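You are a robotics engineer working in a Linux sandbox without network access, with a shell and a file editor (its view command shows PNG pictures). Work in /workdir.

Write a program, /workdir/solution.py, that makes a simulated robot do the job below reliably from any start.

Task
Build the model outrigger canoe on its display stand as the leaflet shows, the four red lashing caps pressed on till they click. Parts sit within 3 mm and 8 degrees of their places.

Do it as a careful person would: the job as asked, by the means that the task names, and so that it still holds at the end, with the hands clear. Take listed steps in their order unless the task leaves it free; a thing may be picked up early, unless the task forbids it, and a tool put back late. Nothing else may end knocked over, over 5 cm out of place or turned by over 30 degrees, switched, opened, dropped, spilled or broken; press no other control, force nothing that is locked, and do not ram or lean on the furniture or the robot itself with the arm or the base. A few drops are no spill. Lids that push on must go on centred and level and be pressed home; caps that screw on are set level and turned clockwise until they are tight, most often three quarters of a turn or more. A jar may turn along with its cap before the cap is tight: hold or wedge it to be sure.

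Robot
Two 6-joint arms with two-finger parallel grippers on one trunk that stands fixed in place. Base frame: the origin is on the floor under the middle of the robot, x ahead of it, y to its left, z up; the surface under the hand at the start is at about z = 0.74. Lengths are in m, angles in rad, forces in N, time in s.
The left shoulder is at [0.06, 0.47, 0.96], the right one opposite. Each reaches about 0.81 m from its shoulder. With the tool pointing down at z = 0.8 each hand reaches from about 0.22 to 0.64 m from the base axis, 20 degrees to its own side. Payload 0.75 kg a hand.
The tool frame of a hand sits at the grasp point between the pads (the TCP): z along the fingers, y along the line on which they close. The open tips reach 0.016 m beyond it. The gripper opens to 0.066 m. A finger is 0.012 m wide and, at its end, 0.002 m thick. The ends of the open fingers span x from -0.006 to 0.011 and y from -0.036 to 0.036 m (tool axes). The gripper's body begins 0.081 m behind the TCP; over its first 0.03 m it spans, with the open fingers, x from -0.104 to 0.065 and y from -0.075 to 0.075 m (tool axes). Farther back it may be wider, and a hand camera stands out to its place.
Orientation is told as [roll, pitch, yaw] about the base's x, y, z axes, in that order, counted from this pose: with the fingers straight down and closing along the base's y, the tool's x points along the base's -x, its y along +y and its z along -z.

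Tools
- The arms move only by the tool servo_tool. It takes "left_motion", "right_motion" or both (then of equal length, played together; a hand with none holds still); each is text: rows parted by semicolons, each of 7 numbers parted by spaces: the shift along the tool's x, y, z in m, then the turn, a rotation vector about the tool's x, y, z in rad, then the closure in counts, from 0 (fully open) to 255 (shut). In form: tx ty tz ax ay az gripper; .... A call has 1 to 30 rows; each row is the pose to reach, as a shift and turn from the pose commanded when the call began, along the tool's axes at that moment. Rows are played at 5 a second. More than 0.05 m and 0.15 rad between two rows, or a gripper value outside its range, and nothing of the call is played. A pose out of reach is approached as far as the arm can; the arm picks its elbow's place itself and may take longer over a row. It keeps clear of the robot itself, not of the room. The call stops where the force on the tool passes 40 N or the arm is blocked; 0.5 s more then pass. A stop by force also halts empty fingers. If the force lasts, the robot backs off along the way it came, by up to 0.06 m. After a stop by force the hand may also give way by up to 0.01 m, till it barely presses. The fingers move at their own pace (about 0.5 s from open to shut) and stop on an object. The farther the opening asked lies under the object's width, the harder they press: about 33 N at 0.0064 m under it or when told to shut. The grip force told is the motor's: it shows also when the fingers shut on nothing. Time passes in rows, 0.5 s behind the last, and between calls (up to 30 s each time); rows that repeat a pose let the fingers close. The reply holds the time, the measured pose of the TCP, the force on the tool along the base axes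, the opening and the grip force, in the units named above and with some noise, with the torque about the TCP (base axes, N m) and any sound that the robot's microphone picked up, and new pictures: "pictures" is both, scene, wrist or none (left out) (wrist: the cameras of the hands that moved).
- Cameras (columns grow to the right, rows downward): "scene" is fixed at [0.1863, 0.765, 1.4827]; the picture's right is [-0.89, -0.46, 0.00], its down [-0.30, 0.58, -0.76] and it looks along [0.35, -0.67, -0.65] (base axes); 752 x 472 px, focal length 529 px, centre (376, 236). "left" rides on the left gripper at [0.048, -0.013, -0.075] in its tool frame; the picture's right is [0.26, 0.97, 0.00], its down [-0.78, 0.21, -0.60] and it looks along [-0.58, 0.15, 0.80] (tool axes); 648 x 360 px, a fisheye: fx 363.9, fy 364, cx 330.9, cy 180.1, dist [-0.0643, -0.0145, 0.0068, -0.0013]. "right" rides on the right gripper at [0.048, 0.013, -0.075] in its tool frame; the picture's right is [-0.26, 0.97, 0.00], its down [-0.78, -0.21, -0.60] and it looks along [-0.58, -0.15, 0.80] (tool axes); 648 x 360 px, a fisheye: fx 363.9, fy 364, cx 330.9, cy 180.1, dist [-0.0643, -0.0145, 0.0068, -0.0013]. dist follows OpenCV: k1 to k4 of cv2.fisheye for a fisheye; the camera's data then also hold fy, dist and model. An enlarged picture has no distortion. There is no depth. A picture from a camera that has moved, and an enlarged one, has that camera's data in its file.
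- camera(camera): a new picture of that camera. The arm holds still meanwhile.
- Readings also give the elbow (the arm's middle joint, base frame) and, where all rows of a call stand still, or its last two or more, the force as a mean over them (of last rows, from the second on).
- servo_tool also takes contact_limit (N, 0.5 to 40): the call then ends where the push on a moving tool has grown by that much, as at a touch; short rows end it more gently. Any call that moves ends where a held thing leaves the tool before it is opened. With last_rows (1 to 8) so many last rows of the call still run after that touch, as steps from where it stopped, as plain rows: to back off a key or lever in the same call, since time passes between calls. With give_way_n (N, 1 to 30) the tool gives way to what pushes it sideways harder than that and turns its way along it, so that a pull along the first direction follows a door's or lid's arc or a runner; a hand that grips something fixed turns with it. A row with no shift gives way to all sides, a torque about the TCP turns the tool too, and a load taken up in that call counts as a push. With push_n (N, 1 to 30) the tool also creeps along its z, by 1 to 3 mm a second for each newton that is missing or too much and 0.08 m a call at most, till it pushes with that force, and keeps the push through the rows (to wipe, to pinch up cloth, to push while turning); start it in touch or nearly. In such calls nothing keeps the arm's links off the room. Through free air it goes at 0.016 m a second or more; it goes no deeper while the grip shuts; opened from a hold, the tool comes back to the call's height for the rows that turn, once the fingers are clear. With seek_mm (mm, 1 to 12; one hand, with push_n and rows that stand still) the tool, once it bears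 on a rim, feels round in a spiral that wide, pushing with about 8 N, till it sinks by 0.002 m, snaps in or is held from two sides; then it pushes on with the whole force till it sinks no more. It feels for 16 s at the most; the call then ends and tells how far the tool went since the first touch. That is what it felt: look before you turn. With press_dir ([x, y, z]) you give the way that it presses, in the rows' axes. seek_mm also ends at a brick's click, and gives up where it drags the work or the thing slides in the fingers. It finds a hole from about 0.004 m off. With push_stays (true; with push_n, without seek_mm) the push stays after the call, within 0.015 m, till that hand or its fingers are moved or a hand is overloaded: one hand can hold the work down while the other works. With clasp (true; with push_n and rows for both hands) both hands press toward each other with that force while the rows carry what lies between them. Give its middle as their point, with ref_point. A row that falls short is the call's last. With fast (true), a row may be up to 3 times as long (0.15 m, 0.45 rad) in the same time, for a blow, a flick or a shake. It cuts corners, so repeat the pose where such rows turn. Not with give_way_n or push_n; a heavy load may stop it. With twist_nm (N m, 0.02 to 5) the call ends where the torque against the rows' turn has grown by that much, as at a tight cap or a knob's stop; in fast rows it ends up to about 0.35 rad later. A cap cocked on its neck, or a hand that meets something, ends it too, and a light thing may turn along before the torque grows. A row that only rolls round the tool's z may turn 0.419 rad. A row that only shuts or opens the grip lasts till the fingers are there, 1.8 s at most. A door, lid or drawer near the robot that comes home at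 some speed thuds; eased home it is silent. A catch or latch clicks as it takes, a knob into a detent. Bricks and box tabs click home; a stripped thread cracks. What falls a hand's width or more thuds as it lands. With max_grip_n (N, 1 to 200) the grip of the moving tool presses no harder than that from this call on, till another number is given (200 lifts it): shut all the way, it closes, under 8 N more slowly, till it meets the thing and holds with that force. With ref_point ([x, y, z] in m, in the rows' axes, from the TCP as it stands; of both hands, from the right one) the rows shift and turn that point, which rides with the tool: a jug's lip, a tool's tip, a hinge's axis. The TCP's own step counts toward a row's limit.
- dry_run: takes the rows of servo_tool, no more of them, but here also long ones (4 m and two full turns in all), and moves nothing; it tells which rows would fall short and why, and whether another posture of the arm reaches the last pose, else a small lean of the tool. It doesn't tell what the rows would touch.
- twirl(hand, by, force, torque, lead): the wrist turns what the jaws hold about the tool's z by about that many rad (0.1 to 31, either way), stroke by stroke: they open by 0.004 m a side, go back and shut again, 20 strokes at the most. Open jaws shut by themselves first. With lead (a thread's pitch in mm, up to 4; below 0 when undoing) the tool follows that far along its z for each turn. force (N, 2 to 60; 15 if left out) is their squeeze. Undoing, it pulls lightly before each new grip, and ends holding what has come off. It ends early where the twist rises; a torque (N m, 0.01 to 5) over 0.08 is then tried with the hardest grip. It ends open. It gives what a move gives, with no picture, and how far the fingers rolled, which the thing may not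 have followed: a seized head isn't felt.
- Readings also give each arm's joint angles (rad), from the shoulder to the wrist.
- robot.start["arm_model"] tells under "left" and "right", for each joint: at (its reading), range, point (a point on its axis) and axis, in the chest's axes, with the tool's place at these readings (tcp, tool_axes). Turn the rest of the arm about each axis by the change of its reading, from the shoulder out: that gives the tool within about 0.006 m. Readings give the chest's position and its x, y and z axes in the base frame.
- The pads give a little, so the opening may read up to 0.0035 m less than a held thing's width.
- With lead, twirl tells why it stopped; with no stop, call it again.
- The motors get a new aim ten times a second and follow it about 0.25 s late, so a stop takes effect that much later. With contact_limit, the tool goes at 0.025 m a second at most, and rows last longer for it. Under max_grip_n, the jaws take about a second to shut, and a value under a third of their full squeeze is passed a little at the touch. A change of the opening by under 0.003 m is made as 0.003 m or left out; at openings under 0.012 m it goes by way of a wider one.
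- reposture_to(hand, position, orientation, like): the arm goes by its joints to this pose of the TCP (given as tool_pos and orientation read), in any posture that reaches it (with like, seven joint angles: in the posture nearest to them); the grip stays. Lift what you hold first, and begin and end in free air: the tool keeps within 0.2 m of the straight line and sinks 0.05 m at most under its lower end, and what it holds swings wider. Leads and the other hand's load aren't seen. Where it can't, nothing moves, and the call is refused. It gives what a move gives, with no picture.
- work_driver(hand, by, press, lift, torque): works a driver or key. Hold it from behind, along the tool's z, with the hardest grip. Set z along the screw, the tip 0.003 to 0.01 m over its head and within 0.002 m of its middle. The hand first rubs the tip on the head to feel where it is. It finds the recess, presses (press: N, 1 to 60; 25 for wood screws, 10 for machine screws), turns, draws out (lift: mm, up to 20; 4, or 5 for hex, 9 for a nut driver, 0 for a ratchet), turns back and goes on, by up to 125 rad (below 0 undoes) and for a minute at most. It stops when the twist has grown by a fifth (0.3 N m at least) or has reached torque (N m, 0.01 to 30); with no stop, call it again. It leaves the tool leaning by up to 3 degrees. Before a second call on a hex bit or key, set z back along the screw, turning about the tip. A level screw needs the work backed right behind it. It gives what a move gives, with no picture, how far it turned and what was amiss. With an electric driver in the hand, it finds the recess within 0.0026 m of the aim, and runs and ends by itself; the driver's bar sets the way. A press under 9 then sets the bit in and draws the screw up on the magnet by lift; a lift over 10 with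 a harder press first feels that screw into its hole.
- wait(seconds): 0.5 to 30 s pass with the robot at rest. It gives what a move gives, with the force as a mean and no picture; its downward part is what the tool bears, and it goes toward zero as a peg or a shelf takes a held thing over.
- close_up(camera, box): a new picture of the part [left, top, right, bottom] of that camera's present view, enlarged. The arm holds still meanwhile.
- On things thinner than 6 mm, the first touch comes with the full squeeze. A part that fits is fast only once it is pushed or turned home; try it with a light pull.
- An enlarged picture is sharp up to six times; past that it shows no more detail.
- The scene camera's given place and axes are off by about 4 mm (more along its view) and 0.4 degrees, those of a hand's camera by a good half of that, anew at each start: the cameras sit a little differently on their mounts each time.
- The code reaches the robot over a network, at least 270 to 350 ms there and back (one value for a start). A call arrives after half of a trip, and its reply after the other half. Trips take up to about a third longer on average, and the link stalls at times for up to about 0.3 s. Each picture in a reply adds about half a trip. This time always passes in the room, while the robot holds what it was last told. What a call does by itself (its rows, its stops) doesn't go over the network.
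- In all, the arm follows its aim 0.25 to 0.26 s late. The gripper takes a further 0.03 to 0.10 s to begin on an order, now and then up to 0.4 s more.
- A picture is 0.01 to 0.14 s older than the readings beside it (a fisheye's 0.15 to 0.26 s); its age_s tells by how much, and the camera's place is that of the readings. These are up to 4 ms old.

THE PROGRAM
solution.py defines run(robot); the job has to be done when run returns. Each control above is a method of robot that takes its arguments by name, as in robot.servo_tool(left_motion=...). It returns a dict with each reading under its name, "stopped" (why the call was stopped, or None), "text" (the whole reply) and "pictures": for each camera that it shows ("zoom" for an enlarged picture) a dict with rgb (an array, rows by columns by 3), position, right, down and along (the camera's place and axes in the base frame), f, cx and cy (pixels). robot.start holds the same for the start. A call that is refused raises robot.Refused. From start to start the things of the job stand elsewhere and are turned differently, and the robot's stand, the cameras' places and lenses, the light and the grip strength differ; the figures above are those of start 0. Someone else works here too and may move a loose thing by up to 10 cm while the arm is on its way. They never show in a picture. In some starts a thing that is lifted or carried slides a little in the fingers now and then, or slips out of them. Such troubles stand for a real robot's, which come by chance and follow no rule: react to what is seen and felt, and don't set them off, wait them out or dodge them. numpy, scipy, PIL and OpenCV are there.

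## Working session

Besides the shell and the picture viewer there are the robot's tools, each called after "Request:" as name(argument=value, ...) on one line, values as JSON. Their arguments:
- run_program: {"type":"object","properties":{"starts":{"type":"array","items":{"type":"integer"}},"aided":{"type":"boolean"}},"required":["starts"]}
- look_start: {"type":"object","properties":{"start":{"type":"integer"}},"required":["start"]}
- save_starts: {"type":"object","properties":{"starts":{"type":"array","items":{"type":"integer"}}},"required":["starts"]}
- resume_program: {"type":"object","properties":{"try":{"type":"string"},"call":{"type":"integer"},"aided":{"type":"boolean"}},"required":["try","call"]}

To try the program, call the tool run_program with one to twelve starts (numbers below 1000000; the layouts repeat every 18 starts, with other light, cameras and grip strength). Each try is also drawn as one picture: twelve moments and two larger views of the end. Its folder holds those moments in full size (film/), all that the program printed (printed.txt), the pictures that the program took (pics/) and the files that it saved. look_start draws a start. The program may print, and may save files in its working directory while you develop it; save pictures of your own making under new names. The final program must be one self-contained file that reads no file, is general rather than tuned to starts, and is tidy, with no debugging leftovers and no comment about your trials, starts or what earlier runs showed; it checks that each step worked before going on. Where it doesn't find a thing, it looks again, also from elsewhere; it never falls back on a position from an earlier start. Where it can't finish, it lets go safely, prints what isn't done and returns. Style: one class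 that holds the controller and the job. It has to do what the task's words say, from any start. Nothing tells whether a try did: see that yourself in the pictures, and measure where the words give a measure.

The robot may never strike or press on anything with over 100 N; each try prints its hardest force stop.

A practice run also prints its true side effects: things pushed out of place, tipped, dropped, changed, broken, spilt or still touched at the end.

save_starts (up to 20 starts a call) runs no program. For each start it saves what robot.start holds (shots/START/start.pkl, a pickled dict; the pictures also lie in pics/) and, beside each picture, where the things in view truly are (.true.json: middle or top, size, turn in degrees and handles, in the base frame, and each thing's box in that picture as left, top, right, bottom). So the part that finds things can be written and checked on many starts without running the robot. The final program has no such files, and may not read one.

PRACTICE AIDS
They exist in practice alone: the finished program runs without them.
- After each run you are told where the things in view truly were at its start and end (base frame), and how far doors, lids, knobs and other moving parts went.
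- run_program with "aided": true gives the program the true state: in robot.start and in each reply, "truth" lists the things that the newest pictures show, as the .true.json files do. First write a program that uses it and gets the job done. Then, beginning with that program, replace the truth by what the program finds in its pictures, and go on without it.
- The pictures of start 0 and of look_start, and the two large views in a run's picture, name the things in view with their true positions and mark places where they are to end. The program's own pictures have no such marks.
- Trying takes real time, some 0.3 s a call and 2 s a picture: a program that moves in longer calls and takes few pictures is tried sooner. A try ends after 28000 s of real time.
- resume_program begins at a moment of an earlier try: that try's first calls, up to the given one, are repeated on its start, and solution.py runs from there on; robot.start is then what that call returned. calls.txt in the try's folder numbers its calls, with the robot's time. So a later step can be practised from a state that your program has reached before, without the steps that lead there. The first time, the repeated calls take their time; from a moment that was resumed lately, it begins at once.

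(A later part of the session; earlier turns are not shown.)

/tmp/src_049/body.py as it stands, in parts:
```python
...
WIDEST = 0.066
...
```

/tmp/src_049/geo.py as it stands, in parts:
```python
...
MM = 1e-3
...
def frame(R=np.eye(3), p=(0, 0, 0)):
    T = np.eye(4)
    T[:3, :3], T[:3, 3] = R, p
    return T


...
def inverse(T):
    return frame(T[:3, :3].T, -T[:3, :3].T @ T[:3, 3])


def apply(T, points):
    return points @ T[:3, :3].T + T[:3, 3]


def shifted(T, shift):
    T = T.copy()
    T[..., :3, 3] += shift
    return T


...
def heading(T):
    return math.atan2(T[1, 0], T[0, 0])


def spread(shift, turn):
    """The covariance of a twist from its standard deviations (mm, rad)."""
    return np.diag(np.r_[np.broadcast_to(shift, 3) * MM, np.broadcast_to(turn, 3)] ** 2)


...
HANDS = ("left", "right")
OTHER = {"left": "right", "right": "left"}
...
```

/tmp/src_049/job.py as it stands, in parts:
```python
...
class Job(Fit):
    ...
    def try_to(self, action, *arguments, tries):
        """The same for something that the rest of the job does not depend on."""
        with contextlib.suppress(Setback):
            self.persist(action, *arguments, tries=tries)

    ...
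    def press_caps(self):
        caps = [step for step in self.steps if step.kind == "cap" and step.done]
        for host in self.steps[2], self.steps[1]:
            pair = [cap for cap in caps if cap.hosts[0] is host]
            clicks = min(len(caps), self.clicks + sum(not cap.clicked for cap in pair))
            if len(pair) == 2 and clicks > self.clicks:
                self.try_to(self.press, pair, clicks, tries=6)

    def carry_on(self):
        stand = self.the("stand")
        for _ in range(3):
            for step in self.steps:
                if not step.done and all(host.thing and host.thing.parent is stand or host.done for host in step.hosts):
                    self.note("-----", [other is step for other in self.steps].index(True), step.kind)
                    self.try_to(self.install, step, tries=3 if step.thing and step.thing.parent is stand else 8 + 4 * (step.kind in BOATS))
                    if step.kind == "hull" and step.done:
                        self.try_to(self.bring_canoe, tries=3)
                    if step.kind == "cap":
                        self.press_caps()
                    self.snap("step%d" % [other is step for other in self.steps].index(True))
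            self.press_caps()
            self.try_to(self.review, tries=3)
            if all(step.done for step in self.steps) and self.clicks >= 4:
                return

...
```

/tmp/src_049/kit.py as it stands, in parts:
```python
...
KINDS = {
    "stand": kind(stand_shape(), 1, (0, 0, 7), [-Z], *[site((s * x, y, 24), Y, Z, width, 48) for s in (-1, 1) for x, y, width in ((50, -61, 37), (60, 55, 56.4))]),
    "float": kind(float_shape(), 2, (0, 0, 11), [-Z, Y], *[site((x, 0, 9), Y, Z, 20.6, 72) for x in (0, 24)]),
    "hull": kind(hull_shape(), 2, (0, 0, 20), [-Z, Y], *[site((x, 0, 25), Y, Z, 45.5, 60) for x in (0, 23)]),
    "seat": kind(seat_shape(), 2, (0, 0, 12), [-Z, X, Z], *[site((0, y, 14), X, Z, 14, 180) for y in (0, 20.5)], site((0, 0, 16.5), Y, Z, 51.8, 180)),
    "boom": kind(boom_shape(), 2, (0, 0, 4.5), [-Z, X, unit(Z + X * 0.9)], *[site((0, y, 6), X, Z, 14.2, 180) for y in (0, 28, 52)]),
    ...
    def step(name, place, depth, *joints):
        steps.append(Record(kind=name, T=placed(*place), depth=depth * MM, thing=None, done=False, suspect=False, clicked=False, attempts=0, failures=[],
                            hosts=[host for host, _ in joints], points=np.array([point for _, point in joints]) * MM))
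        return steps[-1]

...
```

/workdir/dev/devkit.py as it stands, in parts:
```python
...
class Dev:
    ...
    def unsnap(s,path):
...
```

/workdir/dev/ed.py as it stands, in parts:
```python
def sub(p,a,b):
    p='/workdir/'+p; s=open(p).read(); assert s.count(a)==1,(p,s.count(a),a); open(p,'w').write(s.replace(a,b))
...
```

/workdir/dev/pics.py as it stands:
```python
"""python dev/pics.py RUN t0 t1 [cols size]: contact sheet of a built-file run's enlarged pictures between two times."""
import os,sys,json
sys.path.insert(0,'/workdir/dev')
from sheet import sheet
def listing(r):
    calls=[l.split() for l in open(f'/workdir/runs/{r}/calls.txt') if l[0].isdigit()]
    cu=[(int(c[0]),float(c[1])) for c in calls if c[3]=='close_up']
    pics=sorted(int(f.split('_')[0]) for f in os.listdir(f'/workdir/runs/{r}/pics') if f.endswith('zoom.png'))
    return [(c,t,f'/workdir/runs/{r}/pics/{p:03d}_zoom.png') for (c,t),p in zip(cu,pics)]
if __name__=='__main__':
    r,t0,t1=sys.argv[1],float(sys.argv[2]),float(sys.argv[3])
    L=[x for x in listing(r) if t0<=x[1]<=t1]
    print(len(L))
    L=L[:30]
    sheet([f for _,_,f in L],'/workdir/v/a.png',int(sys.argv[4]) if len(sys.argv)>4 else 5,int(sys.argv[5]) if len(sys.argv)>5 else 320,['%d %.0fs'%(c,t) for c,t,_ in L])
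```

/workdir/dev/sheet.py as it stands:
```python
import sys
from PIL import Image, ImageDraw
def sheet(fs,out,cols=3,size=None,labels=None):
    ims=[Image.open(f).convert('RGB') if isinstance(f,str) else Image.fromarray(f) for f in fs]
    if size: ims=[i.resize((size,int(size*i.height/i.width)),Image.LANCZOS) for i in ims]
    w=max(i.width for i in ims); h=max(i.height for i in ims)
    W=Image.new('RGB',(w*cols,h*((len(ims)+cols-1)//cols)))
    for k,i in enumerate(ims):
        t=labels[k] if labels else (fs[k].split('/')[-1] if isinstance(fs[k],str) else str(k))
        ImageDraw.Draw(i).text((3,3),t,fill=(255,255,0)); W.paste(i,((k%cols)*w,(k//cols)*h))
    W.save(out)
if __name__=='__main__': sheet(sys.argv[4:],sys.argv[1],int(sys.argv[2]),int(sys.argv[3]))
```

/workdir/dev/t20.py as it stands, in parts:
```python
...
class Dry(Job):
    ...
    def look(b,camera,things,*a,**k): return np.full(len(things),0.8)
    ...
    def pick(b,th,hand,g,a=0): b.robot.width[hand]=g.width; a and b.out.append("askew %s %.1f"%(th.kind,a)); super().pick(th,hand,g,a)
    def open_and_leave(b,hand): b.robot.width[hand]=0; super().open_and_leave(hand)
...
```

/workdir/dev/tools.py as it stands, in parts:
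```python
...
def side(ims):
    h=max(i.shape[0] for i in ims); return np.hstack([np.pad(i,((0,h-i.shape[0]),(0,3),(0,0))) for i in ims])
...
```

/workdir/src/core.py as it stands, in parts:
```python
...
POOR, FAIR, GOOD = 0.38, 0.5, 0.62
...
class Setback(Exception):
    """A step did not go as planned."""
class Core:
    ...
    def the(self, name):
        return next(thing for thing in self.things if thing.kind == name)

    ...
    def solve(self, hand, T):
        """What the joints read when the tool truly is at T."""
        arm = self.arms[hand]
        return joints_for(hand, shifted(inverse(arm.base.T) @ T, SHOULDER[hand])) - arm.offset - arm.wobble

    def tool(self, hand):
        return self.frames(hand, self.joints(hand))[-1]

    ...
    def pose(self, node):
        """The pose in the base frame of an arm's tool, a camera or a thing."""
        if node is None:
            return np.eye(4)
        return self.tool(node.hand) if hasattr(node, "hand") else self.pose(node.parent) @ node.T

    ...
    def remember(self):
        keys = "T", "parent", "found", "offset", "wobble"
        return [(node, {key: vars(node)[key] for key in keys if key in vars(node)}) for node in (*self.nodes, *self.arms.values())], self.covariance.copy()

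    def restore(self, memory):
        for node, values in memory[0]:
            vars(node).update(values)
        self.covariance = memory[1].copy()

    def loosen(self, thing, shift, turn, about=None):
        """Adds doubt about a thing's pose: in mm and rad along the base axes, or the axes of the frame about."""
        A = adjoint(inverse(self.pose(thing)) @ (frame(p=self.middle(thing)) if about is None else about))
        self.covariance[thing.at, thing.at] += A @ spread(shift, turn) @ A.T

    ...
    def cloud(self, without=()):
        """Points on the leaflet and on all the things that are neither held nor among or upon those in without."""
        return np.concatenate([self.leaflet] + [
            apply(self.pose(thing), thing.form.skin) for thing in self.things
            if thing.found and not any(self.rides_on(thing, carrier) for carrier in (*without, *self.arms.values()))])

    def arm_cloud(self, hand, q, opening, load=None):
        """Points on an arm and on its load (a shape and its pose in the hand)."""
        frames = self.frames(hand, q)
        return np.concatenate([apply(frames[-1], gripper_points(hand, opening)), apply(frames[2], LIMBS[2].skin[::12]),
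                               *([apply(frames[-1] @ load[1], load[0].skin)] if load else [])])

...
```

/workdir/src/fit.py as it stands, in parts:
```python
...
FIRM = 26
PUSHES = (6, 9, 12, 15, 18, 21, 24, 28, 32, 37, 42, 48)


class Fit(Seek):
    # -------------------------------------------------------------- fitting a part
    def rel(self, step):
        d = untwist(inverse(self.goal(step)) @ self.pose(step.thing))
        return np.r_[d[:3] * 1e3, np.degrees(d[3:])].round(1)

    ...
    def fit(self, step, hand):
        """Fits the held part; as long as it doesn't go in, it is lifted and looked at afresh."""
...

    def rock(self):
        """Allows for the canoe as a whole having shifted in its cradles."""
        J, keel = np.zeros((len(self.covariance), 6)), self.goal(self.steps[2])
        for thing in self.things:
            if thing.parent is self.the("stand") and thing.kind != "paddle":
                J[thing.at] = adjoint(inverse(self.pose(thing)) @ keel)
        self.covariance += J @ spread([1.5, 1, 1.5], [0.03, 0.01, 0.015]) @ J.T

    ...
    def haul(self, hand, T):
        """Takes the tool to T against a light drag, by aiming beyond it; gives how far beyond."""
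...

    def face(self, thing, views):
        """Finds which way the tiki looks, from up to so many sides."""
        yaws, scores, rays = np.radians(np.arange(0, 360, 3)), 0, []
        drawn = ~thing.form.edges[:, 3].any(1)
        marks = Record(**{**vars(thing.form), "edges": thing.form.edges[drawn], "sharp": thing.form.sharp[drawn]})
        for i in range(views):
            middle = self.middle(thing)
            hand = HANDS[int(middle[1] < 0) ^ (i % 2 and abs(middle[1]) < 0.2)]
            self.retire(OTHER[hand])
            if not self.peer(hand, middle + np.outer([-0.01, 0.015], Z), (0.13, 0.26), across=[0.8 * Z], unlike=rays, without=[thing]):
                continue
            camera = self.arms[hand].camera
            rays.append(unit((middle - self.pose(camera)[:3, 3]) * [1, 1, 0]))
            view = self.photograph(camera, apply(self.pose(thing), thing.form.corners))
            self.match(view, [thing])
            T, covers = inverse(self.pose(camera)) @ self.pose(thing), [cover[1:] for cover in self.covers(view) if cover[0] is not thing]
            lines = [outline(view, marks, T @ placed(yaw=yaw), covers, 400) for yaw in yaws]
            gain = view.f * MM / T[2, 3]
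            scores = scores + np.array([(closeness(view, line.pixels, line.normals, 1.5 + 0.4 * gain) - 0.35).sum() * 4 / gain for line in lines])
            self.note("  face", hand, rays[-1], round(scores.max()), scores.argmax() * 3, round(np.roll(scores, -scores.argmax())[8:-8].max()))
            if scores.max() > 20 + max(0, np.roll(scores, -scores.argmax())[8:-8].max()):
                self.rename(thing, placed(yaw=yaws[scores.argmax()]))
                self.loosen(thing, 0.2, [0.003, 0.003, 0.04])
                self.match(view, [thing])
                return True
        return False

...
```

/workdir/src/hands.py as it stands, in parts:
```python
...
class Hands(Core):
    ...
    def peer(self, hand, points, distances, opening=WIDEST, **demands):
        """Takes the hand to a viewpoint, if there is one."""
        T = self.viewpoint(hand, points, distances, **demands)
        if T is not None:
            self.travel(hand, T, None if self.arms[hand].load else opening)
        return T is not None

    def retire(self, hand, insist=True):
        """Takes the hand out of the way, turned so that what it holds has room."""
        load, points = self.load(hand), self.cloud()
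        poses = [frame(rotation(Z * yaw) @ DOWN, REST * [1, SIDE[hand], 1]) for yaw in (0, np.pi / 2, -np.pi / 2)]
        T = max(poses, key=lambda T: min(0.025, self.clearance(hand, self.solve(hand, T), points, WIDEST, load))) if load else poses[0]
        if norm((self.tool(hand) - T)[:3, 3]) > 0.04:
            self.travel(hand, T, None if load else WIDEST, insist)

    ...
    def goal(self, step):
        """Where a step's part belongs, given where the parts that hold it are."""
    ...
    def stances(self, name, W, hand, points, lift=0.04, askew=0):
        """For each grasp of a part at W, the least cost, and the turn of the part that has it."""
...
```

```bash
cd /workdir && sed -n 1,75p src/hands.py; sed -n 104,160p src/hands.py; sed -n 318,332p src/hands.py
```

```text
from core import *

REST = np.array([0.24, 0.42, 1.07])
# Parts of a larger radius don't fit into a close picture of their joints.
LONG = 0.035
# The probes for raking, as frames on the tool: the shut fingertips, and the end of a paddle that is held by its blade.
FINGERTIPS, PADDLE_END = frame(p=TIP + X * 0.0055), frame(p=PAD + Z * 0.094)


class Hands(Core):
    def note(self, *words):
        pass

    # -------------------------------------------------------------- looking

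    def look(self, camera, things, points=None, margin=0.012):
        """Photographs the points, or else the things, and fits the things to the picture."""
        if points is None:
            points = np.concatenate([apply(self.pose(thing), thing.form.corners) for thing in things])
        return self.match(self.photograph(camera, points, margin), things)

    def viewpoint(self, hand, points, distances, busy=(), across=(), unlike=(), without=()):
        """A pose from which the hand's camera sees the points, apart from the busy points and not along the ways across."""
        arm, centre, now = self.arms[hand], np.mean(points, 0), self.joints(hand)
        ahead, options = apply(arm.camera.T, unit(np.array([0, -0.25, 1]))) - arm.camera.T[:3, 3], []
        for yaw, pitch, roll, distance in self.random.uniform([-2.4, -1.0, -0.6, distances[0]], [2.4, 0.9, 0.6, distances[1]], (500, 4)):
            R = rotation(Z * (yaw - 0.5 * SIDE[hand])) @ rotation(Y * pitch) @ rotation(X * roll) @ DOWN
            eye = centre - R @ ahead * distance
            options.append((frame(R, eye - R @ arm.camera.T[:3, 3]), eye))
        here = self.pose(arm.camera)
        if unit(apply(inverse(here), centre)) @ unit([0, -0.2, 1]) > 0.9 and distances[0] * 0.8 < norm(here[:3, 3] - centre) < distances[1] * 1.1:
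            options.append((self.tool(hand), here[:3, 3]))
        rated = []
        for T, eye in options:
            q, ray = self.solve(hand, T), unit(centre - eye)
            if leeway(q) > 0.1 and q[2] > STRETCHED + 0.05 and T[0, 3] > 0.16 and ray[2] < -0.25:
                cost = norm(centre - eye) / distances[1] + 0.1 * norm(q - now) + sum(2 * (ray @ way) ** 2 for way in across) + sum(3 * max(0, ray @ way + 0.2) ** 2 for way in unlike)
                rated.append((cost + max(0, 0.3 - leeway(q)), T, q, eye))
        bodies = [(form, W) for thing, form, W, _ in self.bodies(arm.camera)
                  if not any(thing is t for t in without) and not (thing == "finger" and norm(W[:3, 3] - self.tool(hand)[:3, 3]) < 0.04)]
        solid, best = self.obstacles(hand), (np.inf, None)
        for cost, T, q, eye in sorted(rated, key=lambda option: option[0]):
            if cost >= best[0]:
                break
            if self.clearance(hand, q, solid, self.opening(hand), self.load(hand)) > 0.025 and (
                    not len(busy) or self.clearance(hand, q, busy, WIDEST) > 0.028):
                shown = unhidden(points - eye, np.arange(len(points)), [(form, shifted(W, -eye), -1 * MM) for form, W in bodies])
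                best = min(best, (cost + 3 * (1 - len(shown) / len(points)), T), key=lambda option: option[0])
        return best[1]

    def travel(self, hand, T, opening=None, insist=True):
        """Goes to T around all that is in the way, setting the fingers to the opening meanwhile; the other hand may have to yield."""
        goal = self.solve(hand, T)
        if leeway(goal) < -0.04:
            raise Setback("out of the %s hand's reach" % hand)
        if self.clearance(hand, goal, self.cloud(), opening or self.opening(hand), furniture=False) < -2 * MM:
            raise Setback("no room for the %s hand" % hand)
        try:
            path = self.route(hand, goal, max(opening or 0, self.opening(hand)), not insist)
        except Setback:
            if not insist:
                raise
            self.retire(OTHER[hand], False)
            return self.travel(hand, T, opening, False)
        if opening is not None:
            self.arms[hand].closure = int(np.interp(opening, *CLOSURES))
        self.play(hand, path, 0.25)

    def peer(self, hand, points, distances, opening=WIDEST, **demands):
        """Takes the hand to a viewpoint, if there is one."""
        T = self.viewpoint(hand, points, distances, **demands)
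        if T is not None:
            self.travel(hand, T, None if self.arms[hand].load else opening)
        return T is not None


    def tightness(self, hand, T, width, points):
        """A cost for how near the points the hand comes at T and on its way in."""
        gap = self.clearance(hand, self.solve(hand, T), points, spread_for(width), furniture=False)
        if gap < 2.5 * MM or self.clearance(hand, self.solve(hand, T @ frame(p=Z * -0.045)), points, spread_for(width), furniture=False) < 4 * MM:
            return np.inf
        return max(0, 1 - gap / (8 * MM))

    def stances(self, name, W, hand, points, lift=0.04, askew=0):
        """For each grasp of a part at W, the least cost, and the turn of the part that has it."""
        spec = KINDS[name]
        points = points[norm(points - apply(W, spec.form.centre), axis=1) < spec.form.radius + 0.33]
        tools, widths = skewed(W @ spec.tools, spec.widths, askew)
        tools = raised(tools, widths)
        rough = self.awkwardness(hand, tools, widths, lift) + np.where(widths > WIDEST - 6 * MM, np.inf, 0)
        costs, turns = np.full(len(tools), np.inf), np.zeros(len(tools), int)
        for i, width in enumerate(widths[:, 0]):
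            for j in np.argsort(rough[i]):
                if rough[i, j] >= costs[i] - 0.1:
                    break
                costs[i], turns[i] = min((costs[i], turns[i]), (rough[i, j] + self.tightness(hand, tools[i, j], width, points), j))
        return costs, turns

    def free_hands(self, thing=None):
        return [hand for hand, arm in self.arms.items() if arm.load is None or arm.load is thing]

    def access(self, thing, without=()):
        """The cost of taking up a part, and how far askew the fingers have to come for it."""
        points = self.cloud([thing, *without])
        for askew in (0,) if thing.kind not in ("seat", "boom", "prow") or thing.parent else (0, 0.35, -0.35, 0.7, -0.7, 0.95, -0.95):
            cost = min([self.stances(thing.kind, self.pose(thing), hand, points, askew=askew)[0].min() for hand in self.free_hands(thing)], default=np.inf)
            if np.isfinite(cost):
                return cost + 3 * abs(askew), askew
        return np.inf, 0

    @staticmethod
    def leverage(step):
        """For each grasp, a cost for being beside the part's weight and far from its joints."""
        spec = KINDS[step.kind]
        return np.array([norm((g.point - spec.weight_at)[:2]) / 0.06 + norm(g.point - step.points.mean(0)) / 0.15 for g in spec.grasps])

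    def blind(self, step, hand, T, width):
        """Tells whether the single joint of a long part that is held at T is hidden from that hand's own camera."""
        form, camera = KINDS[step.kind].form, self.arms[hand].camera
        if form.radius < LONG or len(step.points) > 1:
            return False
        back = inverse(camera.T)
        points = apply(back @ T, thinned((form.skin + 0.7 * MM * form.normals)[norm(form.skin - step.points[0], axis=1) < 0.012], 40))
        covers = [(form, back @ T, -0.2 * MM), *[(finger, back @ frame(p=Y * side * width / 2), MM) for side, finger in FINGERS.items()]]
        pixels = self.pixels(camera, points)
        return len(unhidden(points, np.nonzero(((pixels > 0) & (pixels < camera.size)).all(1))[0], covers)) < 0.15 * len(points)

    def blindness(self, step, hand):
        """For each grasp, a cost for the part's being right before the lens of the hand's camera, or its joint out of sight."""
        spec = KINDS[step.kind]
        gaps = cKDTree(spec.form.skin).query([apply(grasp.T, self.arms[hand].camera.T[:3, 3]) for grasp in spec.grasps])[0]
        return 3 * np.clip(2 - gaps / 0.023, 0, 1) + [1.2 * self.blind(step, hand, inverse(grasp.T), grasp.width) for grasp in spec.grasps]
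            rays.append(0.8 * unit(self.middle(thing) - self.pose(camera)[:3, 3]))
        return False

    def pick(self, thing, hand, grasp, askew=0):
        arm, opening = self.arms[hand], spread_for(skewed(grasp.T, grasp.width, askew)[1])

        def stance(back):
            return raised(*skewed(self.pose(thing) @ grasp.T, grasp.width, askew)) @ frame(p=-Z * back)

        giver = getattr(thing.parent, "hand", None)
        sure = giver and thing.parent.grasp.spins and self.size_up(thing, hand)
        if not giver:
            self.make_room(hand, [stance(0), stance(0.045), shifted(stance(0), Z * 0.05)], (thing.form, inverse(grasp.T)))
        wide = self.clearance(hand, self.solve(hand, stance(0.045)), self.obstacles(hand), WIDEST) > 8 * MM
        self.travel(hand, stance(0.045), WIDEST if wide else opening, not giver)
```

```bash
cd /workdir && cat dev/exp6.py; grep -n "def unsnap" -A30 dev/devkit.py; grep -n "def peer" -A45 src/*.py | cut -d- -f3- | head -70; grep -n "def look" -A12 src/*.py; cat dev/t20.py | head -70
```

```text
from devkit import *
from job import *
import traceback
class Exp(Dev,Job):
    def note(b,*a): b.say(*a)
    def overview(b,*a):
        v=super().overview(*a); cv2.imwrite('o/w%04d.jpg'%b.robot.n,bright(v.rgb)[...,::-1],[1,88]); return v
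    def survey(b):
        super().survey(); pickle.dump([(t.kind,b.pose(t),t.found) for t in b.things],open('layout.pkl','wb')); b.say('MISSING',[t.kind for t in b.things if not t.found])
    stop=None
    def snap(b,name):
        super().snap(name)
        if name==b.stop: raise RuntimeError('stop')
def run(robot):
    if robot.start['t']<1: b=Exp(Tap(robot)); b.begin(); go=b.build
    else:
        line=[l.split() for l in open('/workdir/dev/resume.txt') if abs(float(l.split()[2])-robot.start['t'])<6][0]
        b=resume(Exp,robot,*line[:2]); go=b.carry_on; Exp.stop=line[3]
    try: go()
    except Exception as e: b.say(traceback.format_exc()); print('FAILED',repr(e))
    try: b.finish()
    except Exception as e: b.say(traceback.format_exc())
27:    def unsnap(s,path):
28-        class U(pickle.Unpickler):
29-            def persistent_load(p,k): return KINDS[k].form
30-        vars(s).update(U(open(path,'rb')).load()); s.robot.n=int(path.split('_')[-1][:-4]); s.begin()
31-        if not hasattr(s,'leaflet'):
32-            f=pickle.load(open('/workdir/dev/feet.pkl','rb'))[int(path.split('_start')[1].split('/')[0])%18]; s.leaflet=f[f[:,1]<0.2]
33-        vars(s).setdefault('drags',0)
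34-        for t in s.things: vars(t).setdefault('propped',False); vars(t).setdefault('sought',0)
35-        for t in s.steps: vars(t).setdefault('attempts',0); vars(t).setdefault('failures',[]); vars(t).setdefault('suspect',False)
36-def sheet(run,ids,cols=4,size=480,out='/workdir/v/a.png'):
37-    import glob
38-    d=glob.glob('/workdir/runs/%s*'%run)[0]; fs=sorted(glob.glob(d+'/o/*.jpg'))
39-    fs=[f for f in fs if (ids[0]<=int(f[-8:-4])<=ids[1] if isinstance(ids,tuple) else int(f[-8:-4]) in ids)]
40-    tile([cv2.imread(f)[...,::-1] for f in fs],cols,size,out,['']*len(fs))
41-def resume(cls,robot,run,name):
42-    import glob
43-    b=cls.__new__(cls); b.robot=Tap(robot); b.unsnap(glob.glob('/workdir/runs/%s*/snap_%s*.pkl'%(run,name))[-1]); return b
44-if __name__=='__main__': sheet(sys.argv[1],eval(sys.argv[2]),*map(int,sys.argv[3:]))
src/hands.py:69:    def peer(self, hand, points, distances, opening=WIDEST, **demands):
        """Takes the hand to a viewpoint, if there is one."""
        T = self.viewpoint(hand, points, distances, **demands)
        if T is not None:
            self.travel(hand, T, None if self.arms[hand].load else opening)
        return T is not None

    def retire(self, hand, insist=True):
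        """Takes the hand out of the way, turned so that what it holds has room."""
        load, points = self.load(hand), self.cloud()
        poses = [frame(rotation(Z * yaw) @ DOWN, REST * [1, SIDE[hand], 1]) for yaw in (0, np.pi / 2, -np.pi / 2)]
        T = max(poses, key=lambda T: min(0.025, self.clearance(hand, self.solve(hand, T), points, WIDEST, load))) if load else poses[0]
        if norm((self.tool(hand) - T)[:3, 3]) > 0.04:
            self.travel(hand, T, None if load else WIDEST, insist)

    # -------------------------------------------------------------- choosing grasps

    def goal(self, step):
        """Where a step's part belongs, given where the parts that hold it are."""
        frames = [self.pose(host.thing) @ inverse(host.T) @ step.T for host in step.hosts]
        points = np.array([apply(W, point) for W, point in zip(frames, step.points)])
        R = frames[0][:3, :3]
        if len(points) == 2:
            R = swing(R @ unit(step.points[1] - step.points[0]), unit(points[1] - points[0])) @ R
        return frame(R, points.mean(0) - R @ step.points.mean(0))

    def awkwardness(self, hand, T, width, lift=0.04):
        """A cost for the hand to stand at each T, go up by lift and back off, minding only its joints and the table."""
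        q = self.solve(hand, T)
        room = leeway(q)
        free = (room > 0.03) & (tip_height(T, spread_for(width)) > TABLE) & (headroom(T, BODY[hand].corners) > 7 * MM)
        near = T[free]
        free[free] = np.minimum(*[leeway(self.solve(hand, shifted(near, way))) for way in (Z * lift, near[..., :3, 2] * -0.045)]) > 0
        lean = np.arccos(np.clip(-T[..., 2, 2], -1, 1))
        return np.where(free, 3 * np.maximum(0, 0.3 - room) + 4 * np.maximum(0, STRETCHED + 0.1 - q[..., 2]) + 0.5 * lean**2, np.inf)

    def tightness(self, hand, T, width, points):
        """A cost for how near the points the hand comes at T and on its way in."""
        gap = self.clearance(hand, self.solve(hand, T), points, spread_for(width), furniture=False)
        if gap < 2.5 * MM or self.clearance(hand, self.solve(hand, T @ frame(p=Z * -0.045)), points, spread_for(width), furniture=False) < 4 * MM:
            return np.inf
        return max(0, 1 - gap / (8 * MM))

    def stances(self, name, W, hand, points, lift=0.04, askew=0):
        """For each grasp of a part at W, the least cost, and the turn of the part that has it."""
        spec = KINDS[name]
src/hands.py:16:    def look(self, camera, things, points=None, margin=0.012):
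src/hands.py-17-        """Photographs the points, or else the things, and fits the things to the picture."""
src/hands.py-18-        if points is None:
src/hands.py-19-            points = np.concatenate([apply(self.pose(thing), thing.form.corners) for thing in things])
src/hands.py-20-        return self.match(self.photograph(camera, points, margin), things)
src/hands.py-21-
src/hands.py-22-    def viewpoint(self, hand, points, distances, busy=(), across=(), unlike=(), without=()):
src/hands.py-23-        """A pose from which the hand's camera sees the points, apart from the busy points and not along the ways across."""
src/hands.py-24-        arm, centre, now = self.arms[hand], np.mean(points, 0), self.joints(hand)
src/hands.py-25-        ahead, options = apply(arm.camera.T, unit(np.array([0, -0.25, 1]))) - arm.camera.T[:3, 3], []
src/hands.py-26-        for yaw, pitch, roll, distance in self.random.uniform([-2.4, -1.0, -0.6, distances[0]], [2.4, 0.9, 0.6, distances[1]], (500, 4)):
src/hands.py-27-            R = rotation(Z * (yaw - 0.5 * SIDE[hand])) @ rotation(Y * pitch) @ rotation(X * roll) @ DOWN
src/hands.py-28-            eye = centre - R @ ahead * distance
"""offline: the whole job with perfect sight and no physics"""
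import os; os.chdir('/tmp')
from mock import *
from top import *
from job import *
import traceback
STOP=os.environ.get('STOP')
class Dry(Job):
    verbose=False
    def note(b,*a):
        if not isinstance(a[0],str): return
        if a[0]=='rake': b.out.append('rake %s %s %.3f %.3f'%a[1:])
        if b.verbose: print(*a,flush=True)
        elif a[0] in('SETBACK','park','ROUTE') or str(a[0]).startswith('plan') and a[-1]: b.out.append(' '.join(map(str,a if not str(a[0]).startswith('plan') else (b.now,a[0][5:],a[-1]))))
        if a[0]=='-----': b.now=a[2]
    def snap(b,n): b.last=[(t.kind,b.pose(t)) for t in b.things if t.found] if n in('step2','step0') else b.last
    def look(b,camera,things,*a,**k): return np.full(len(things),0.8)
    def face(b,*a): return True
    def regain(b,t,c): return np.full(len(c),0.8)
    def find_again(b,t):
        if t.seen_at is None: raise Setback('found no '+t.kind)
        t.found=True
    def present(b,step,hand,v):
        if step.kind==STOP: raise KeyboardInterrupt
        if v>1: b.out.append('blind '+step.kind)
        super().present(step,hand,v)
    def search(b,*a,**k): pass
    def size_up(b,t,h):
        r=super().size_up(t,h); ray=b.pose(t)[:3,:3].T@unit(b.middle(t)-b.pose(b.arms[h].camera)[:3,3]); b.out.append('size %s %s %s'%(t.kind,r,np.abs(ray).round(1))); return r
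    def lean_on(b,h,q,f,a=0): b.clicks+=f==12
    def grip(b,hand,o,**k):
        super().grip(hand,o,**k)
    def pick(b,th,hand,g,a=0): b.robot.width[hand]=g.width; a and b.out.append("askew %s %.1f"%(th.kind,a)); super().pick(th,hand,g,a)
    def open_and_leave(b,hand): b.robot.width[hand]=0; super().open_and_leave(hand)
    def lag(b,arm,q,way): return 0*q
    def survey(b):
        L=found(b.k); b.searched=np.zeros(len(CELLS))
        for t in b.things:
            n=t.kind; i=next((i for i,(m,W) in enumerate(L) if m==n),None)
            if i is not None: b.put(t,None,L.pop(i)[1])
        b.leaflet=pickle.load(open('/workdir/dev/feet.pkl','rb'))[b.k]; b.leaflet=b.leaflet[b.leaflet[:,1]<0.2]; b.table=(b.cloud()[:,0].min(),0.68,-0.52,0.52); b.front=max(b.table[0]+0.06,0.385)
        for t in b.things:
            if not t.found and t.kind in('cap','seat'):
                s,c=b.free_spots(t,b.cloud()); ok=(s[:,1,3]<-0.22)&(s[:,2,2]>0.99); b.put(t,None,s[ok][0])
        for h in HANDS: b.slide(h,frame(DOWN,REST*[1,SIDE[h],1]))
class M(Mock):
    def servo_tool(s,**kw):
        r=super().servo_tool(**kw)
        for h in HANDS: r[h+'_grip_width']=s.r[h+'_grip_width']=max(s.r[h+'_grip_width'],s.width[h])
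        return r
ims=[]
for k in map(int,sys.argv[1].split(',')):
    m=M(k); m.width=dict.fromkeys(HANDS,0); b=Dry(m); b.k=k%18; b.random=np.random.default_rng(k//18); b.out=[]; b.verbose=len(sys.argv)>2; t0=time.time()
    try: b.build()
    except (Setback,KeyboardInterrupt) as e: pass
    except Exception: traceback.print_exc()
    W=b.pose(b.the('stand')); print(k,'%.0fs'%(time.time()-t0),'sim %.0f'%m.r['t'],(W[:2,3]*1e3).round(),round(np.degrees(heading(W))),'undone',sum(not s.done for s in b.steps),'|'.join(dict.fromkeys(b.out)).replace('handover','H').replace('relay','R'),flush=True); pickle.dump((b.last,[(t.kind,b.pose(t)) for t in b.things if t.found]),open('/tmp/dry%d.pkl'%k,'wb'))
```

```bash
cd /workdir && grep -n "def settle" -A16 src/*.py | cut -c1-190; grep -n "def make_room" -A16 src/hands.py; grep -n "def spread_for" -A4 src/*.py; cat > dev/t34.py <<'E'
"""access to the posts of the finished canoe, and the skew the filter holds at the last snap"""
import os,glob; os.chdir('/tmp')
from mock import *
from devkit import *
from job import *
class E(Dev,Job):
    def begin(b): pass
    def note(b,*a): pass
for r in sorted(glob.glob('/workdir/runs/057_start*')+glob.glob('/workdir/runs/050_start*')):
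    f=glob.glob(r+'/snap_step20_*.pkl')
    if not f: continue
    b=E.__new__(E); b.robot=Record(n=0); b.unsnap(f[-1]); out=[]
    for s in b.steps[15:17]:
        if not s.thing: continue
        for h in HANDS:
            c,t=b.stances(s.kind,b.pose(s.thing),h,b.cloud([s.thing]),0.01); i=c.argmin(); g=KINDS[s.kind].grasps[i]
            if np.isfinite(c[i]): out.append('%s %s %.2f %s w%.1f %s'%(s.kind,h,c[i],(g.point*1e3).round(),g.width*1e3,g.T[:3,2].round(1)))
    print(r[-11:],b.pose(b.the('stand'))[:2,3].round(2),*out,sep='\n    ')
E
export OMP_NUM_THREADS=1 OPENBLAS_NUM_THREADS=1; export PYTHONPATH=$PYTHONPATH:/workdir/dev; cd dev && python t34.py 2>&1 | tail -70
```

```text
src/hands.py:294:    def settle(self, hand, T, point, within, tries=4, speed=0.05):
src/hands.py-295-        """Goes to T and corrects till the point (in the tool's frame) is within these mm along the base axes."""
src/hands.py-296-        for _ in range(tries):
src/hands.py-297-            miss = apply(self.tool(hand), point) - apply(T, point)
src/hands.py-298-            if norm(miss / (np.array(within) * MM)) < 1 and angle(self.tool(hand), T) < 0.012:
src/hands.py-299-                return
src/hands.py-300-            self.slide(hand, T, speed)
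src/hands.py-301-
src/hands.py-302-    def make_room(self, hand, poses, load=None):
src/hands.py-303-        """Sends the other hand to its rest if it is in the way of these poses."""
src/hands.py-304-        other = OTHER[hand]
src/hands.py-305-        points = self.arm_cloud(other, self.joints(other), self.opening(other), self.load(other))
src/hands.py-306-        if any(self.clearance(hand, self.solve(hand, T), points, WIDEST, load, furniture=False) < 0.028 for T in poses):
src/hands.py-307-            self.retire(other)
src/hands.py-308-
src/hands.py-309-    def size_up(self, thing, hand):
src/hands.py-310-        """Looks at a flat part in the other hand from its broad side; tells whether that has shown how it sits."""
302:    def make_room(self, hand, poses, load=None):
303-        """Sends the other hand to its rest if it is in the way of these poses."""
304-        other = OTHER[hand]
305-        points = self.arm_cloud(other, self.joints(other), self.opening(other), self.load(other))
306-        if any(self.clearance(hand, self.solve(hand, T), points, WIDEST, load, furniture=False) < 0.028 for T in poses):
307-            self.retire(other)
308-
309-    def size_up(self, thing, hand):
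310-        """Looks at a flat part in the other hand from its broad side; tells whether that has shown how it sits."""
311-        W, camera, rays = self.pose(thing), self.arms[hand].camera, []
312-        for _ in range(2):
313-            if not self.peer(hand, apply(W, thinned(thing.form.skin, 12)), np.add((0.1, 0.24), thing.form.radius),
314-                             across=[W[:3, 2], 0.7 * W[:3, 0], *rays], without=[thing]):
315-                break
316-            if self.regain(thing, [camera, thing.parent.camera])[0] > GOOD:
317-                return True
318-            rays.append(0.8 * unit(self.middle(thing) - self.pose(camera)[:3, 3]))
src/body.py:60:def spread_for(width):
src/body.py-61-    """The opening with which the fingers go around something of this width."""
src/body.py-62-    return np.minimum(WIDEST, width + 13 * MM)
src/body.py-63-
src/body.py-64-
050_start74
    [0.39 0.02]
    prow left 0.00 [-52.   0.  22.] w11.6 [ 0.  0. -1.]
    stern right 0.22 [26.  0. 62.] w11.6 [-0.6  0.  -0.8]
050_start75
    [0.39 0.04]
    prow left 0.00 [-52.   0.  22.] w11.6 [ 0.  0. -1.]
    stern right 0.22 [26.  0. 62.] w11.6 [-0.6  0.  -0.8]
050_start78
    [ 0.39 -0.01]
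    prow left 0.00 [-52.   0.  22.] w11.6 [ 0.  0. -1.]
    stern right 0.23 [26.  0. 62.] w11.6 [-0.6  0.  -0.8]
050_start80
    [ 0.4  -0.01]
    prow left 0.00 [-52.   0.  22.] w11.6 [ 0.  0. -1.]
    stern right 0.21 [26.  0. 62.] w11.6 [-0.6  0.  -0.8]
050_start87
    [0.39 0.01]
    prow left 0.00 [-52.   0.  22.] w11.6 [ 0.  0. -1.]
    stern right 0.23 [26.  0. 62.] w11.6 [-0.6  0.  -0.8]
050_start89
    [0.39 0.03]
    prow left 0.00 [-52.   0.  22.] w11.6 [ 0.  0. -1.]
    stern right 0.23 [26.  0. 62.] w11.6 [-0.6  0.  -0.8]
050_start91
    [0.45 0.01]
    prow left 0.00 [-52.   0.  22.] w11.6 [ 0.  0. -1.]
    stern right 0.24 [26.  0. 62.] w11.6 [-0.6  0.  -0.8]
050_start99
    [0.44 0.02]
    prow left 0.00 [-52.   0.  22.] w11.6 [ 0.  0. -1.]
    stern right 0.22 [26.  0. 62.] w11.6 [-0.6  0.  -0.8]
057_start76
    [ 0.39 -0.  ]
    prow left 0.00 [-52.   0.  22.] w11.6 [ 0.  0. -1.]
    stern right 0.23 [26.  0. 62.] w11.6 [-0.6  0.  -0.8]
057_start79
    [0.39 0.01]
    prow left 0.00 [-52.   0.  22.] w11.6 [ 0.  0. -1.]
    stern right 0.24 [26.  0. 62.] w11.6 [-0.6  0.  -0.8]
057_start82
    [0.39 0.02]
    prow left 0.00 [-52.   0.  22.] w11.6 [ 0.  0. -1.]
    stern right 0.21 [26.  0. 62.] w11.6 [-0.6  0.  -0.8]
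057_start84
    [ 0.39 -0.04]
    prow left 0.00 [-52.   0.  22.] w11.6 [ 0.  0. -1.]
    stern right 0.19 [26.  0. 62.] w11.6 [-0.6  0.  -0.8]
057_start86
    [0.39 0.04]
    prow left 0.00 [-52.   0.  22.] w11.6 [ 0.  0. -1.]
    stern right 0.23 [26.  0. 62.] w11.6 [-0.6  0.  -0.8]
057_start88
    [ 0.39 -0.03]
    prow left 0.00 [-52.   0.  22.] w11.6 [ 0.  0. -1.]
    stern right 0.25 [26.  0. 62.] w11.6 [-0.6  0.  -0.8]
057_start90
    [0.4  0.03]
    prow left 0.00 [-52.   0.  22.] w11.6 [ 0.  0. -1.]
    stern right 0.23 [26.  0. 62.] w11.6 [-0.6  0.  -0.8]
057_start95
    [ 0.38 -0.  ]
    prow right 0.00 [-52.   0.  22.] w11.6 [ 0.  0. -1.]
    stern left 0.23 [26.  0. 62.] w11.6 [-0.6  0.  -0.8]
```

```bash
cd /workdir && export OMP_NUM_THREADS=1 OPENBLAS_NUM_THREADS=1; export PYTHONPATH=$PYTHONPATH:/workdir/dev; awk '$2>1215 && $2<1275' runs/058_start102/calls.txt | tr '\n' ';' ; python dev/pics.py 058_start102 1205 1290 6 300
```

```text
663 1216.3 s servo_tool;664 1219.1 s servo_tool;665 1219.6 s close_up;666 1220.3 s close_up;667 1221.8 s servo_tool;668 1223.1 s servo_tool;669 1224.9 s servo_tool;670 1225.2 s close_up;671 1225.9 s close_up;672 1238.4 s servo_tool;673 1243.1 s servo_tool;674 1243.4 s close_up;675 1245.8 s servo_tool;676 1246.2 s close_up;677 1248.7 s servo_tool;678 1254.0 s reposture_to;679 1256.5 s servo_tool;680 1256.8 s close_up;681 1259.3 s servo_tool;682 1259.7 s close_up;683 1261.9 s servo_tool;684 1263.0 s servo_tool;685 1264.0 s servo_tool;686 1265.5 s servo_tool;687 1267.8 s servo_tool;688 1272.2 s servo_tool;689 1273.5 s reposture_to;11
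```

View /workdir/v/a.png

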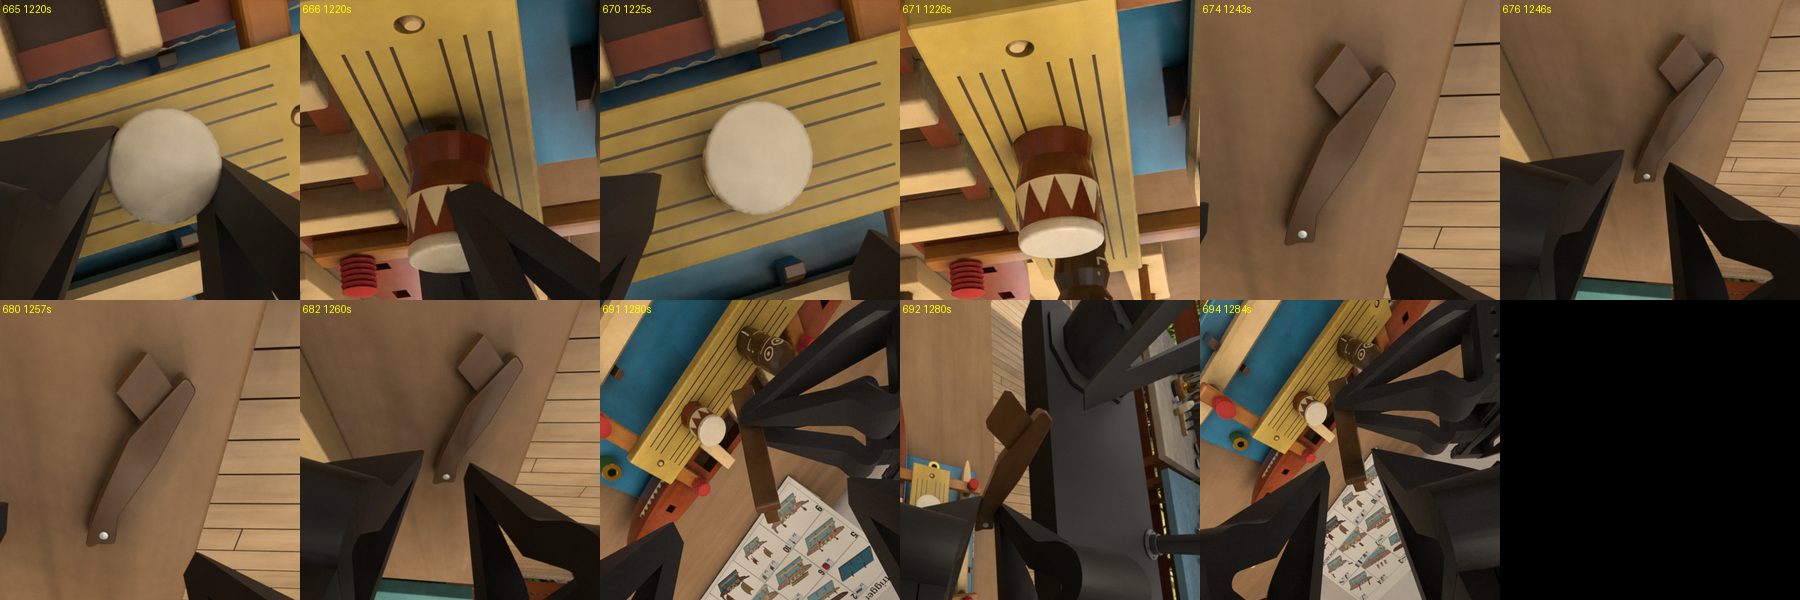

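```bash
cd /workdir && export OMP_NUM_THREADS=1 OPENBLAS_NUM_THREADS=1; export PYTHONPATH=$PYTHONPATH:/workdir/dev; python - <<'E'
from ed import *
sub('src/fit.py','''    def face(self, thing, views):''','''    def skew(self, camera):
        """Looks at how the hull lies in its cradles; gives its turn and its shift to the side."""
        stand, hull = self.the("stand"), self.steps[2]
        self.rock()
        self.loosen(stand, [0.7, 0.7, 0.1], [0.001, 0.001, 0.003])
        scores = self.look(camera, [stand, hull.thing, self.the("float")])
        self.note("  skew", scores.round(2), self.rel(hull))
        if not (scores[:2] > FAIR).all():
            raise Setback("the hull can't be made out in its cradles")
        return (inverse(self.goal(hull)) @ self.pose(hull.thing))[1, [0, 3]]

    def straighten(self):
        """If the canoe lies askew in its cradles, one hand takes it by the prow and draws it straight while the other's camera watches."""
        prow, grasps = self.the("prow"), KINDS["prow"].grasps
        costs = {hand: self.stances("prow", self.pose(prow), hand, self.cloud([prow]), 0.01)[0] + [9 * (1 - abs(grasp.T[1, 1])) for grasp in grasps]
                 for hand in HANDS}
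        hand = min(HANDS, key=lambda hand: costs[hand].min())
        grasp, keel, camera = grasps[costs[hand].argmin()], self.goal(self.steps[2]), self.arms[OTHER[hand]].camera
        if np.isinf(costs[hand].min()):
            raise Setback("no way to take hold of the prow")
        busy = np.concatenate([self.arm_cloud(hand, self.solve(hand, self.pose(prow) @ grasp.T @ frame(p=-Z * back)), WIDEST) for back in (0, 0.05)])
        points = apply(keel, np.array([(x, y, 0.04) for x in (-0.15, 0, 0.15) for y in (-0.025, 0.025)]))
        self.retire(hand)
        self.peer(OTHER[hand], points, (0.28, 0.4), busy=busy, across=[keel[:3, 1], 0.6 * keel[:3, 0]], without=[self.the("hull")])
        turn, shift = self.skew(camera)
        if abs(shift) + 0.18 * abs(turn) < ASKEW:
            return
        memory = self.remember()
        try:
            self.pick(prow, hand, grasp)
            for _ in range(4):
                turn = self.skew(camera)[0]
                if abs(turn) < 0.003:
                    break
                self.haul(hand, shifted(self.tool(hand), keel[:3, 1] * np.clip(0.22 * turn, -4 * MM, 4 * MM)))
        finally:
            self.restore(memory)
            if self.arms[hand].load:
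                self.open_and_leave(hand)
        self.skew(camera)

    def face(self, thing, views):''')
sub('src/fit.py','''PUSHES = (6, 9, 12, 15, 18, 21, 24, 28, 32, 37, 42, 48)
''','''PUSHES = (6, 9, 12, 15, 18, 21, 24, 28, 32, 37, 42, 48)
# The cradles have play; so far may the hull's ends lie beside their places.
ASKEW = 1.8 * MM
''')
sub('src/job.py','''            self.press_caps()
            self.try_to(self.review, tries=3)
''','''            self.press_caps()
            if all(step.done for step in self.steps):
                self.try_to(self.straighten, tries=3)
            self.try_to(self.review, tries=3)
''')
E
grep -n "def find_again" -A40 src/seek.py; sed -n 1,26p dev/devkit.py
```

```text
195:    def find_again(self, thing):
196-        """Looks for a thing that has been moved or has fallen, first around the place where it last was."""
197-        if thing.sought > 2:
198-            raise Setback("the %s is gone" % thing.kind)
199-        self.searched[:] = 0
200-        self.search([thing], thing.seen_at, 4 if thing.fallen else 7)
201-        if not self.all_found([thing]):
202-            thing.fallen, thing.propped, self.searched[:] = True, thing.kind != "stand", 0
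203-            self.search([thing], thing.seen_at)
204-        if not self.all_found([thing]):
205-            thing.seen_at, thing.sought = None, thing.sought + 1
206-            raise Setback("found no %s" % thing.kind)
207-
208-    def calibrate(self):
209-        """Learns the errors of each arm from views of the large parts and of its fingers."""
210-        large = [thing for thing in self.things[:3] if thing.found]
211-        if not large:
212-            raise Setback("found no stand")
213-        points = np.array([self.middle(thing) + Z * 0.03 for thing in large])
214-        for hand, arm in self.arms.items():
215-            ray = 0 * X
216-            for opening in (WIDEST, 0.03, 0.01):
217-                if self.peer(hand, points, (0.24, 0.33), across=[ray], opening=opening):
218-                    ray, fingers = unit(points.mean(0) - self.pose(arm.camera)[:3, 3]), self.fingers(arm)
219-                    self.look(arm.camera, large)
220-                    self.look(arm.camera, fingers, [apply(self.pose(finger), PAD) for finger in fingers], 0.02)
221-            self.retire(hand)
222-
223-    def survey(self):
224-        for hand in HANDS:
225-            self.slide(hand, frame(DOWN, [*self.tool(hand)[:2, 3], 1.08]), 0.15)
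226-        for hand in HANDS:
227-            self.retire(hand)
228-        self.find_edge()
229-        for hand in HANDS:
230-            for x, y, yaw in LOOKOUTS:
231-                self.travel(hand, frame(rotation(Z * yaw * SIDE[hand]) @ DOWN, [x, y * SIDE[hand], 1.07]))
232-                self.scan(self.overview(self.arms[hand].camera))
233-            self.retire(hand)
234-        self.search(self.things[:LARGE], views=10)
235-        self.calibrate()
"""development wrappers: logging, overlays, snapshots"""
from draw import *
import os,copy
class Dev:
    tag=''; keep=False
    def begin(s): s.views=[]; s.t0=time.time(); os.makedirs('o',exist_ok=True)
    def say(s,*a): print('[%d %.0fs]'%(s.robot.n,s.reading['t']),*a,file=open('log.txt','a'))
    def align(s,view,things,*a,**k):
        sc=super().align(view,things,*a,**k); n=s.robot.n
        im=draw(bright(view.rgb),s.outlines(view,things,700)); cv2.putText(im,'%d %s %s'%(n,view.camera.name,' '.join('%s%.2f'%((t.kind or 'f')[:3],x) for t,x in zip(things,sc))),(5,im.shape[0]-8),0,0.7,(255,255,0),2)
        cv2.imwrite('o/%04d.jpg'%n,im[...,::-1],[1,88])
        if s.keep:
            arm=view.camera.parent
            pickle.dump(dict(pic=s.robot.last['pictures']['zoom'],Tc=s.pose(view.camera),cam=view.camera.name,mount=view.camera.T,w={h:s.opening(h) for h in HANDS},tools={h:s.tool(h) for h in HANDS},q={h:s.joints(h) for h in HANDS},
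                things=[(t.kind,s.pose(t),getattr(t.parent,'hand',None)) for t in s.things if t.found],tag=s.tag),open('o/%04d.pkl'%n,'wb'))
        return sc
    def send(s,hand,aims,**k):
        q0=s.joints(hand); a0=joints_for(hand,s.aim(hand))
        try: super().send(hand,aims,**k)
        finally: pickle.dump(dict(n=s.robot.n,hand=hand,q0=q0,a0=a0,aims=[joints_for(hand,a) for a in aims[-3:]],count=len(aims),q=s.joints(hand),F=s.reading[hand+'_contact_force'],T=s.reading[hand+'_ft_torque']),open('moves.pkl','ab'))
    def snap(s,name):
        d={k:v for k,v in vars(s).items() if k not in('robot','views')}; d['reading']={k:v for k,v in s.reading.items() if k!='pictures'}
        forms={id(v.form):k for k,v in KINDS.items()}
        class P(pickle.Pickler):
            def persistent_id(p,o): return forms.get(id(o))
        P(open('snap_%s_%d.pkl'%(name,s.robot.n),'wb')).dump(d)
```

```bash
cd /workdir && export OMP_NUM_THREADS=1 OPENBLAS_NUM_THREADS=1; export PYTHONPATH=$PYTHONPATH:/workdir/dev; python - <<'E'
from ed import *
sub('src/fit.py','''gives its turn and its shift to the side."""
        stand, hull = self.the("stand"), self.steps[2]
        self.rock()
''','''gives its turn about the vertical."""
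        stand, hull = self.the("stand"), self.steps[2]
        self.rock([0.3, 1, 0.3], [0.005, 0.002, 0.015])
''')
sub('src/fit.py','''        return (inverse(self.goal(hull)) @ self.pose(hull.thing))[1, [0, 3]]
''','''        return heading(inverse(self.goal(hull)) @ self.pose(hull.thing))
''')
sub('src/fit.py','''        turn, shift = self.skew(camera)
        if abs(shift) + 0.18 * abs(turn) < ASKEW:
''','''        if abs(self.skew(camera)) < ASKEW:
''')
sub('src/fit.py','''self.skew(camera)[0]''','''self.skew(camera)''')
sub('src/fit.py','''                self.open_and_leave(hand)
        self.skew(camera)
''','''                self.open_and_leave(hand)
        if abs(self.skew(camera)) > ASKEW:
            raise Setback("the canoe still lies askew")
''')
sub('src/fit.py','''# The cradles have play; so far may the hull's ends lie beside their places.
ASKEW = 1.8 * MM
''','''# The cradles have play; a hull that is turned in them by more than this has its ends too far aside.
ASKEW = 0.007
''')
sub('src/fit.py','''    def rock(self):
        """Allows for the canoe as a whole having shifted in its cradles."""''','''    def rock(self, shift, turn):
        """Allows for the canoe as a whole having shifted in its cradles, by these mm and rad along the hull's axes."""''')
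sub('src/fit.py','''J @ spread([1.5, 1, 1.5], [0.03, 0.01, 0.015]) @ J.T''','''J @ spread(shift, turn) @ J.T''')
sub('src/fit.py','''            self.rock()
''','''            self.rock([1.5, 1, 1.5], [0.03, 0.01, 0.015])
''')
E
grep -n "def heading" -A3 src/geo.py; grep -n "rock(" src/*.py; cd dev; timeout 550 python t20.py 10,11 2>&1 | cut -c1-400
```

```text
87:def heading(T):
88-    return math.atan2(T[1, 0], T[0, 0])
89-
90-
src/fit.py:292:    def rock(self, shift, turn):
src/fit.py:305:            self.rock([1.5, 1, 1.5], [0.03, 0.01, 0.015])
src/fit.py:364:        self.rock([0.3, 1, 0.3], [0.005, 0.002, 0.015])
10 76s sim 1035 [385.  25.] -90 undone 0 park cap|seat 3.33 R|boom 2.98 H|prow 6.08 H|prow 3.59 H|stern 3.63 H|blind paddle|small_sail 3.90 H|size small_sail True [0.2 0.9 0.4]
11 58s sim 1015 [385.  19.] 90 undone 0 boom 2.57 H|prow 4.18 H|blind paddle|large_sail 3.83 H|size large_sail True [0.7 0.6 0.3]
```

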